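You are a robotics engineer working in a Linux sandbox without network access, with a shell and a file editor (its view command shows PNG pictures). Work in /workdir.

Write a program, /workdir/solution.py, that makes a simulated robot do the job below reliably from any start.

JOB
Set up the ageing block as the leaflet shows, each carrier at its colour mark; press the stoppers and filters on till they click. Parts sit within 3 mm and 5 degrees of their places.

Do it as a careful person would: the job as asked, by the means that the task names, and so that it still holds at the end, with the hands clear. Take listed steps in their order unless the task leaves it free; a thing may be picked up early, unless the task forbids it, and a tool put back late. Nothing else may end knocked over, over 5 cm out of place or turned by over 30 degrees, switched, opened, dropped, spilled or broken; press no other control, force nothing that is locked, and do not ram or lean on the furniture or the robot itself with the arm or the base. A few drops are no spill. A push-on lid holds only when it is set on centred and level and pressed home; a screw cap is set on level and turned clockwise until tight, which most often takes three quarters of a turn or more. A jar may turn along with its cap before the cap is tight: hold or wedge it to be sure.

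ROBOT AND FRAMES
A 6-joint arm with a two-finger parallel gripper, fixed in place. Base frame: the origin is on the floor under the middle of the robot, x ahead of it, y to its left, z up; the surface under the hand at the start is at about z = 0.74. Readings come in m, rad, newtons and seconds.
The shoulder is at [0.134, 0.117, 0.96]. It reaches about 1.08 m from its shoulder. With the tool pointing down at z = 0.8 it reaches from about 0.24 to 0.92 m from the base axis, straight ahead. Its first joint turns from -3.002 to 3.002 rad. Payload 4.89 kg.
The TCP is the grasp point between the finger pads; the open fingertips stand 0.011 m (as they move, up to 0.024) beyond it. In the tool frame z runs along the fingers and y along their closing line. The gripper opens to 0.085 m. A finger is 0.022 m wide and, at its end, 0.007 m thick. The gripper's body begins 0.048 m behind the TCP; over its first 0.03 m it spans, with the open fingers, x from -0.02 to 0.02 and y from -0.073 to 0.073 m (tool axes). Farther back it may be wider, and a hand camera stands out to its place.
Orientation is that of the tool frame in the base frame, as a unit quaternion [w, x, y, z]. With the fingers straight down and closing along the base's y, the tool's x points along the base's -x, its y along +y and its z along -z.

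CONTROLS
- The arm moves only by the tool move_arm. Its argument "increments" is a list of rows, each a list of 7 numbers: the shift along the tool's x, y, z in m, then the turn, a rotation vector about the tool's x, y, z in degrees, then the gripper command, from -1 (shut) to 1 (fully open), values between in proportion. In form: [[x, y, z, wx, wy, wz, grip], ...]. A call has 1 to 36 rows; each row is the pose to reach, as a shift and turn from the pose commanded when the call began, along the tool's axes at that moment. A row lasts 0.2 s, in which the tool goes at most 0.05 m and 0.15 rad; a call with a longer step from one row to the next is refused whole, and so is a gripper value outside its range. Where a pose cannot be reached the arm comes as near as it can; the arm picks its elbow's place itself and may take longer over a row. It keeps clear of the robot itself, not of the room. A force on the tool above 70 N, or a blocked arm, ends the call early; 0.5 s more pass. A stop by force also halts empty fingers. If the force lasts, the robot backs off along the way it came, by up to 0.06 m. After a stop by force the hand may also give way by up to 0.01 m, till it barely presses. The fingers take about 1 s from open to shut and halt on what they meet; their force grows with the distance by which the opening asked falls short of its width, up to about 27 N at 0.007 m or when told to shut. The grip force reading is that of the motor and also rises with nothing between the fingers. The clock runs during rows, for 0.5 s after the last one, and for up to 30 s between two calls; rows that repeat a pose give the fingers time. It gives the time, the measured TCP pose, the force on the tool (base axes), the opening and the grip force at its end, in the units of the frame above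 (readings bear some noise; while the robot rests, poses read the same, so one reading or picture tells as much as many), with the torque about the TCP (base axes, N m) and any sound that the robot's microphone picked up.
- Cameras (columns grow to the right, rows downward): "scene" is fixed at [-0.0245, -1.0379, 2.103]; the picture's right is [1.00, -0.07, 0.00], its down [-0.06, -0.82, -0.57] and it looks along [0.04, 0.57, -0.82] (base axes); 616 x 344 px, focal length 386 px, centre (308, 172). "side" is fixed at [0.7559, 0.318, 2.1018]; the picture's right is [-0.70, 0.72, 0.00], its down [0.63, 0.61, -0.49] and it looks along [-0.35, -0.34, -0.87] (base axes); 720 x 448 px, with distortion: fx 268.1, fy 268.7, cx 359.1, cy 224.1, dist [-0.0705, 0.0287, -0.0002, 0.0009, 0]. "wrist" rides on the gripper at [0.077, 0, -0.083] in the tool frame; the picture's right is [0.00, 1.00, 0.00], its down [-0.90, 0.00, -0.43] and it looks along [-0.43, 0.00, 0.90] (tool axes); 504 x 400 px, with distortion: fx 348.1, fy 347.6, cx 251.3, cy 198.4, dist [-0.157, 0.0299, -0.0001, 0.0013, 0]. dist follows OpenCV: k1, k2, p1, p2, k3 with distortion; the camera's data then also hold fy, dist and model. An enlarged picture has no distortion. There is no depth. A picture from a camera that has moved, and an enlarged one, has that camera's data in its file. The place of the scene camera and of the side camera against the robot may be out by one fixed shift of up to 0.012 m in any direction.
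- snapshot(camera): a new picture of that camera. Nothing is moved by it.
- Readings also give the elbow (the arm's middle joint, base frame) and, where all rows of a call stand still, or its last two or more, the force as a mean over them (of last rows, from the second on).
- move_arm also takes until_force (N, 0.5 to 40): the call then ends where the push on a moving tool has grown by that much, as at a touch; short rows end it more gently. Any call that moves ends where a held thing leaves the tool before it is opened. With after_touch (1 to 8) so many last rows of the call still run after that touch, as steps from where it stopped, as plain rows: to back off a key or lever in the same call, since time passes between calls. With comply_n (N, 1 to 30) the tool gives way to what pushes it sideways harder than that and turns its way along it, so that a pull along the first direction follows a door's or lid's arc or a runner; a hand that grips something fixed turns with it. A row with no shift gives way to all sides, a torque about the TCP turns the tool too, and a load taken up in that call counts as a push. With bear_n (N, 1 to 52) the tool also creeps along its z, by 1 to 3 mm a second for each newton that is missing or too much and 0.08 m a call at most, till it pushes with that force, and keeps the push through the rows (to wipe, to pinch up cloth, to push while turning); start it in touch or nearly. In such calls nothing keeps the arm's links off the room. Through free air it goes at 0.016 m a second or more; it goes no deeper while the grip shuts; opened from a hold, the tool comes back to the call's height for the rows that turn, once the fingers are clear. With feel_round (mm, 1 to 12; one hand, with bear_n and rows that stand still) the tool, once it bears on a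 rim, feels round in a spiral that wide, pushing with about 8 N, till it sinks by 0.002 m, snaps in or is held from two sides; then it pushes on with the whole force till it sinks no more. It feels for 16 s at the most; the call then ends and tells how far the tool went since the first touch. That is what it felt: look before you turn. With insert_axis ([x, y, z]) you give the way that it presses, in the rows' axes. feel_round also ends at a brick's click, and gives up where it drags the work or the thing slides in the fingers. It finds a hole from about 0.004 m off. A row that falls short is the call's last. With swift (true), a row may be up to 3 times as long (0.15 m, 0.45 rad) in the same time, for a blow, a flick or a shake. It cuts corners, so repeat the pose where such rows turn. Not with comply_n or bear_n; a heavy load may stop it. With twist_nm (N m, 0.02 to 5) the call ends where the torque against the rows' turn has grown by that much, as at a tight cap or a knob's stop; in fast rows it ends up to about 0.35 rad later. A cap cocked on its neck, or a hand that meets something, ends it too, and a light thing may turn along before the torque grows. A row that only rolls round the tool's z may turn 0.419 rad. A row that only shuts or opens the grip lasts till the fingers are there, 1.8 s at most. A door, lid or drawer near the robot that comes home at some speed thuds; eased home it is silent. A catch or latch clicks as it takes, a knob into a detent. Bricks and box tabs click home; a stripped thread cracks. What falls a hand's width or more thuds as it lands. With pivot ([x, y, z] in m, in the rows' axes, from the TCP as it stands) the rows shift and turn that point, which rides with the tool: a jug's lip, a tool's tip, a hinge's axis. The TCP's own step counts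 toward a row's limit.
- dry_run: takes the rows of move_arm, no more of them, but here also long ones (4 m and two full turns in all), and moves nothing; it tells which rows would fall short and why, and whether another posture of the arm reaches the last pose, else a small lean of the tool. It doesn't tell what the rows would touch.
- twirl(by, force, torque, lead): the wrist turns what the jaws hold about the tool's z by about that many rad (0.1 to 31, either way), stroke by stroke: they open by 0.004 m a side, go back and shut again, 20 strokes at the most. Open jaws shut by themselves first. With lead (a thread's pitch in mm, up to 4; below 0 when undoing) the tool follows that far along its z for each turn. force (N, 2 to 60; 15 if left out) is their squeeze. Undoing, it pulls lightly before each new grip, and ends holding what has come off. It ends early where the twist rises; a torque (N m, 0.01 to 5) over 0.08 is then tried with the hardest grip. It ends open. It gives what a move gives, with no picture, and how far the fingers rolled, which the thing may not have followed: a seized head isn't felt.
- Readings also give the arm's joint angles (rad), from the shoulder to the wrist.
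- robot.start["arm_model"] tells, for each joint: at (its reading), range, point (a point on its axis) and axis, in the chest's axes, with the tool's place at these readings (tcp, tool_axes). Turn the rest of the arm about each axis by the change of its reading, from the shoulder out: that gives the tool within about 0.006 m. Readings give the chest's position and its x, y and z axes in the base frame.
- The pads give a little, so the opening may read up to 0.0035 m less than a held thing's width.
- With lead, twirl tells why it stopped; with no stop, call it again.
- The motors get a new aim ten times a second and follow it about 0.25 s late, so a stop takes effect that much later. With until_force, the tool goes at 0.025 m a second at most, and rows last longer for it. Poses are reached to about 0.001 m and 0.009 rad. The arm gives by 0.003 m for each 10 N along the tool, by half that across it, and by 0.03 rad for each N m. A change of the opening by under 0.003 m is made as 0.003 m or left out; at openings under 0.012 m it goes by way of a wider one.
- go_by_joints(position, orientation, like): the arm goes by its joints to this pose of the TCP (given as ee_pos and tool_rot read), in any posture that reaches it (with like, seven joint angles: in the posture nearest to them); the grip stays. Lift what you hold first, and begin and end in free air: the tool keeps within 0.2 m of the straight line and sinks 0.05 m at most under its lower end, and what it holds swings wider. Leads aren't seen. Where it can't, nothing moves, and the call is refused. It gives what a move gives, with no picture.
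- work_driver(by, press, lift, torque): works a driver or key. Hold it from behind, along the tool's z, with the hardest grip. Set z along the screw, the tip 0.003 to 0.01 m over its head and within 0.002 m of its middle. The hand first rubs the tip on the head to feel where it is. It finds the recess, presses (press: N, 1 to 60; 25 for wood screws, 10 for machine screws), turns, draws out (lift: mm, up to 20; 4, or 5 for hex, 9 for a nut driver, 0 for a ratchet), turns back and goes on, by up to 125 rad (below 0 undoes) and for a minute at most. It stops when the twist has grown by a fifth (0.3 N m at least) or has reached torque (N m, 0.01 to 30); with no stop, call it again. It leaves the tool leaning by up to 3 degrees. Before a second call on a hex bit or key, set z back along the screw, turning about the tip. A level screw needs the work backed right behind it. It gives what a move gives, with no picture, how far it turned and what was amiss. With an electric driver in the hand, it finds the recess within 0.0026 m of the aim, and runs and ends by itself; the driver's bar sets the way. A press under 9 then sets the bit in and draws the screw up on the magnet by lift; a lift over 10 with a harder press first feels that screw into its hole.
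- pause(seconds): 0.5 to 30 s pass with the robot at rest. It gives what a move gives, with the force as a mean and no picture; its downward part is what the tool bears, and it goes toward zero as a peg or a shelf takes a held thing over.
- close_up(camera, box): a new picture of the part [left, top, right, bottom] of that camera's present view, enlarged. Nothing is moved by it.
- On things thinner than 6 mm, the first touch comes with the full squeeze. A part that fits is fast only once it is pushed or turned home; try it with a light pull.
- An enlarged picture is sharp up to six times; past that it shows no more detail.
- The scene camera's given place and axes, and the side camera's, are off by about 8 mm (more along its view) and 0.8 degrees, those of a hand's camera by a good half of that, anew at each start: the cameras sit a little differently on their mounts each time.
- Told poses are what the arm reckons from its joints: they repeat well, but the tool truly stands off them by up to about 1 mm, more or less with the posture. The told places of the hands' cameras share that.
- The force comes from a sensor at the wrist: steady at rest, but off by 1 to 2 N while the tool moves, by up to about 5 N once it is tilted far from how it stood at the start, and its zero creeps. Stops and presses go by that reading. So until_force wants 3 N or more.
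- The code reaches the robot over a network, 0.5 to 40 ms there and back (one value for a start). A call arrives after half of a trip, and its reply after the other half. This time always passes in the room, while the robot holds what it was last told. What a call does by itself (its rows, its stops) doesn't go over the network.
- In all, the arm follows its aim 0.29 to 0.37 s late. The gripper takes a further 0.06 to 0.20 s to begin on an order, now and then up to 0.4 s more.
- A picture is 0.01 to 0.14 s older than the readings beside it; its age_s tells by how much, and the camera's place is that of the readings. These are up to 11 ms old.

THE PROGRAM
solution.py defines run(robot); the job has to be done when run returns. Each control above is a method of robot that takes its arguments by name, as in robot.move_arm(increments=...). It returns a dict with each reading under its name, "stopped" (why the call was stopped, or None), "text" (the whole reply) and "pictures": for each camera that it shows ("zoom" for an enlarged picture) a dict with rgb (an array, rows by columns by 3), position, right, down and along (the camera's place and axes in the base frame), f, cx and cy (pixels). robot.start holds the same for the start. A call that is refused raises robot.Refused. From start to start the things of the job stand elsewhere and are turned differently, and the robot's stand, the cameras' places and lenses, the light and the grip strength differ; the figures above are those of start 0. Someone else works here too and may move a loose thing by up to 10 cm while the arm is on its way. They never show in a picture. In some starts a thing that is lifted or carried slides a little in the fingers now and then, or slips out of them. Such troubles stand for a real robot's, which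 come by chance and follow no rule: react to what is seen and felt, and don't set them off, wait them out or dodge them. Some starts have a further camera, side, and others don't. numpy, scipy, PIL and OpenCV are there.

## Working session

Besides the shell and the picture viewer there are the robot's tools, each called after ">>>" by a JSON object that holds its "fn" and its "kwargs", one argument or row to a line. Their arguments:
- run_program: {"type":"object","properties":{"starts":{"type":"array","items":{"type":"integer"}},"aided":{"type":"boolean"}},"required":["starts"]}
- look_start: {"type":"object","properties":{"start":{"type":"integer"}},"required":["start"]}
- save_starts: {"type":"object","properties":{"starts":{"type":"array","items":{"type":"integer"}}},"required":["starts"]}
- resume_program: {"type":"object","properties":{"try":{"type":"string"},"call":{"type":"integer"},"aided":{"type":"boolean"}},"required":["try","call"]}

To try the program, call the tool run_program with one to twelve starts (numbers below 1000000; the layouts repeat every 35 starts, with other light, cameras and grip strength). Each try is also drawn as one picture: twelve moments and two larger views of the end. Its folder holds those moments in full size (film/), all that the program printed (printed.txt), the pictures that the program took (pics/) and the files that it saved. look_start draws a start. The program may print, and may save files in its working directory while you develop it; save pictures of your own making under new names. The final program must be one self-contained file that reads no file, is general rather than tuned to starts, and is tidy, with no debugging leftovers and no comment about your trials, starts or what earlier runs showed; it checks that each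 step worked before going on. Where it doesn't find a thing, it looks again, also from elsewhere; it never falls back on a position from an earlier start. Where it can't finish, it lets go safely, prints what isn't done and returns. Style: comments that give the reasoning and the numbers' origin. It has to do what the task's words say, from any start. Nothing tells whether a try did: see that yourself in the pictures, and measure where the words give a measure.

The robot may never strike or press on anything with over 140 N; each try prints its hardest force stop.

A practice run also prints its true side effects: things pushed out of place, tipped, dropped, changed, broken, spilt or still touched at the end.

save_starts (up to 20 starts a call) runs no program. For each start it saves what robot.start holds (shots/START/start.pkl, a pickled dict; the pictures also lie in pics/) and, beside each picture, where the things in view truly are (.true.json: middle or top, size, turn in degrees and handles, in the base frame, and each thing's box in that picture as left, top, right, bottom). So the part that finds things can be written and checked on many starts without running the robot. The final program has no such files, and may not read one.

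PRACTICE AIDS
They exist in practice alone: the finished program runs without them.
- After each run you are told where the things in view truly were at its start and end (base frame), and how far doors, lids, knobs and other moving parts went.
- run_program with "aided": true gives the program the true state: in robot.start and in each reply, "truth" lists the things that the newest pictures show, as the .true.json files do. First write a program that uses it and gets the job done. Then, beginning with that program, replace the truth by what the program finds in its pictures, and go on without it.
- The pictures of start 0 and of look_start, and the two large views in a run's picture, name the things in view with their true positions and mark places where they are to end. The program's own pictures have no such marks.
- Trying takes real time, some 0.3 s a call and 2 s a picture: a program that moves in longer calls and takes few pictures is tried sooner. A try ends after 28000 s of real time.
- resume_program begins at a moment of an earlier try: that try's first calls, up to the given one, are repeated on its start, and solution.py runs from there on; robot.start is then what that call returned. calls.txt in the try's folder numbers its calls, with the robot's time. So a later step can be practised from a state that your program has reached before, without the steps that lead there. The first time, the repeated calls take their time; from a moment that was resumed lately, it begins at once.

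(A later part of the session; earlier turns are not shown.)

View /workdir/pics/m.png

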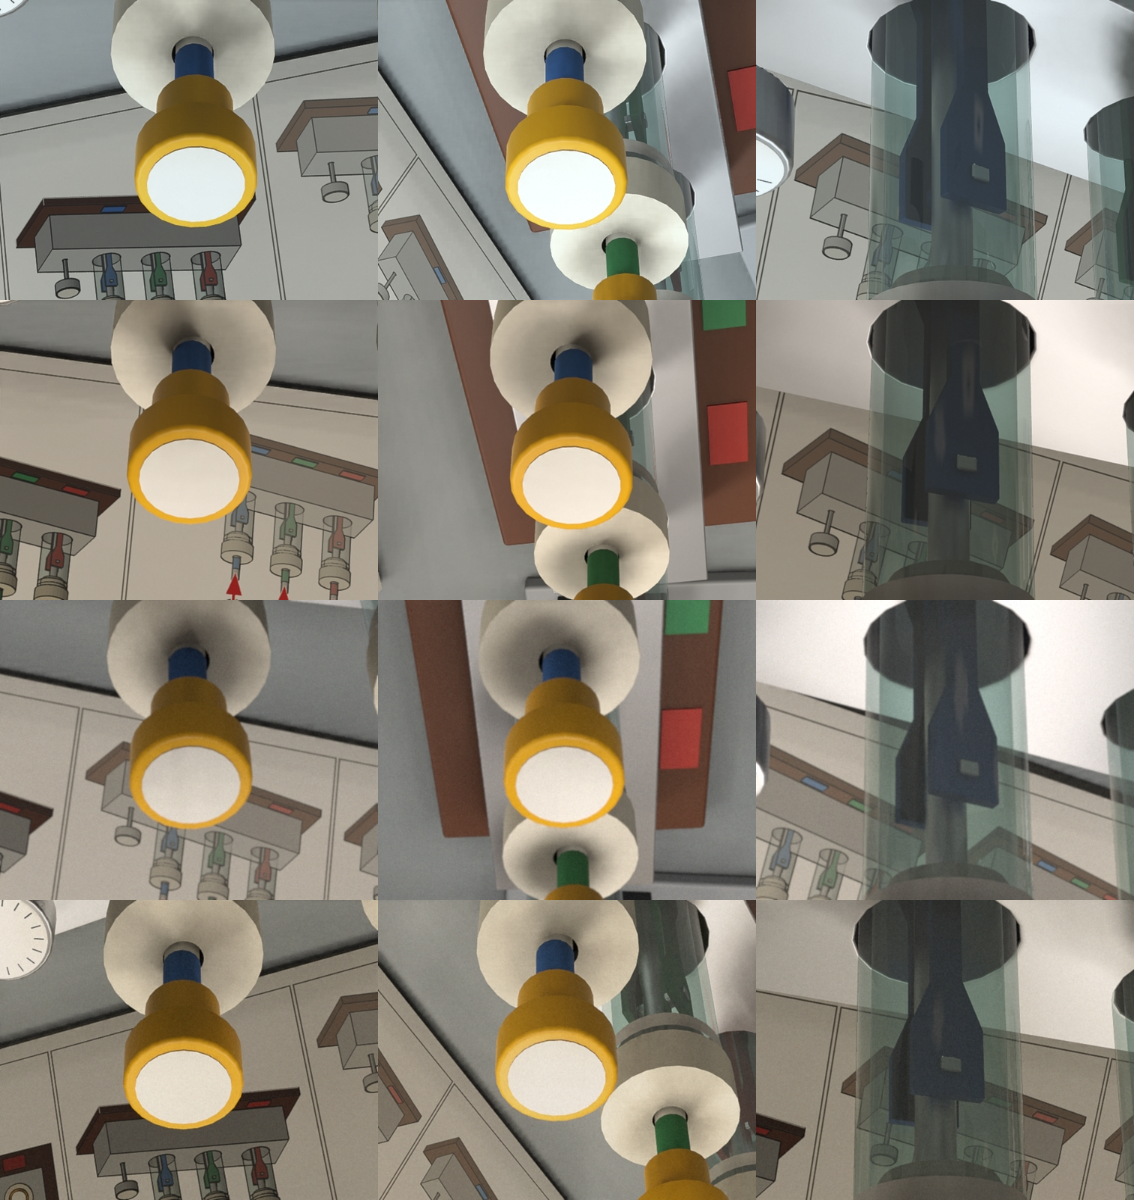

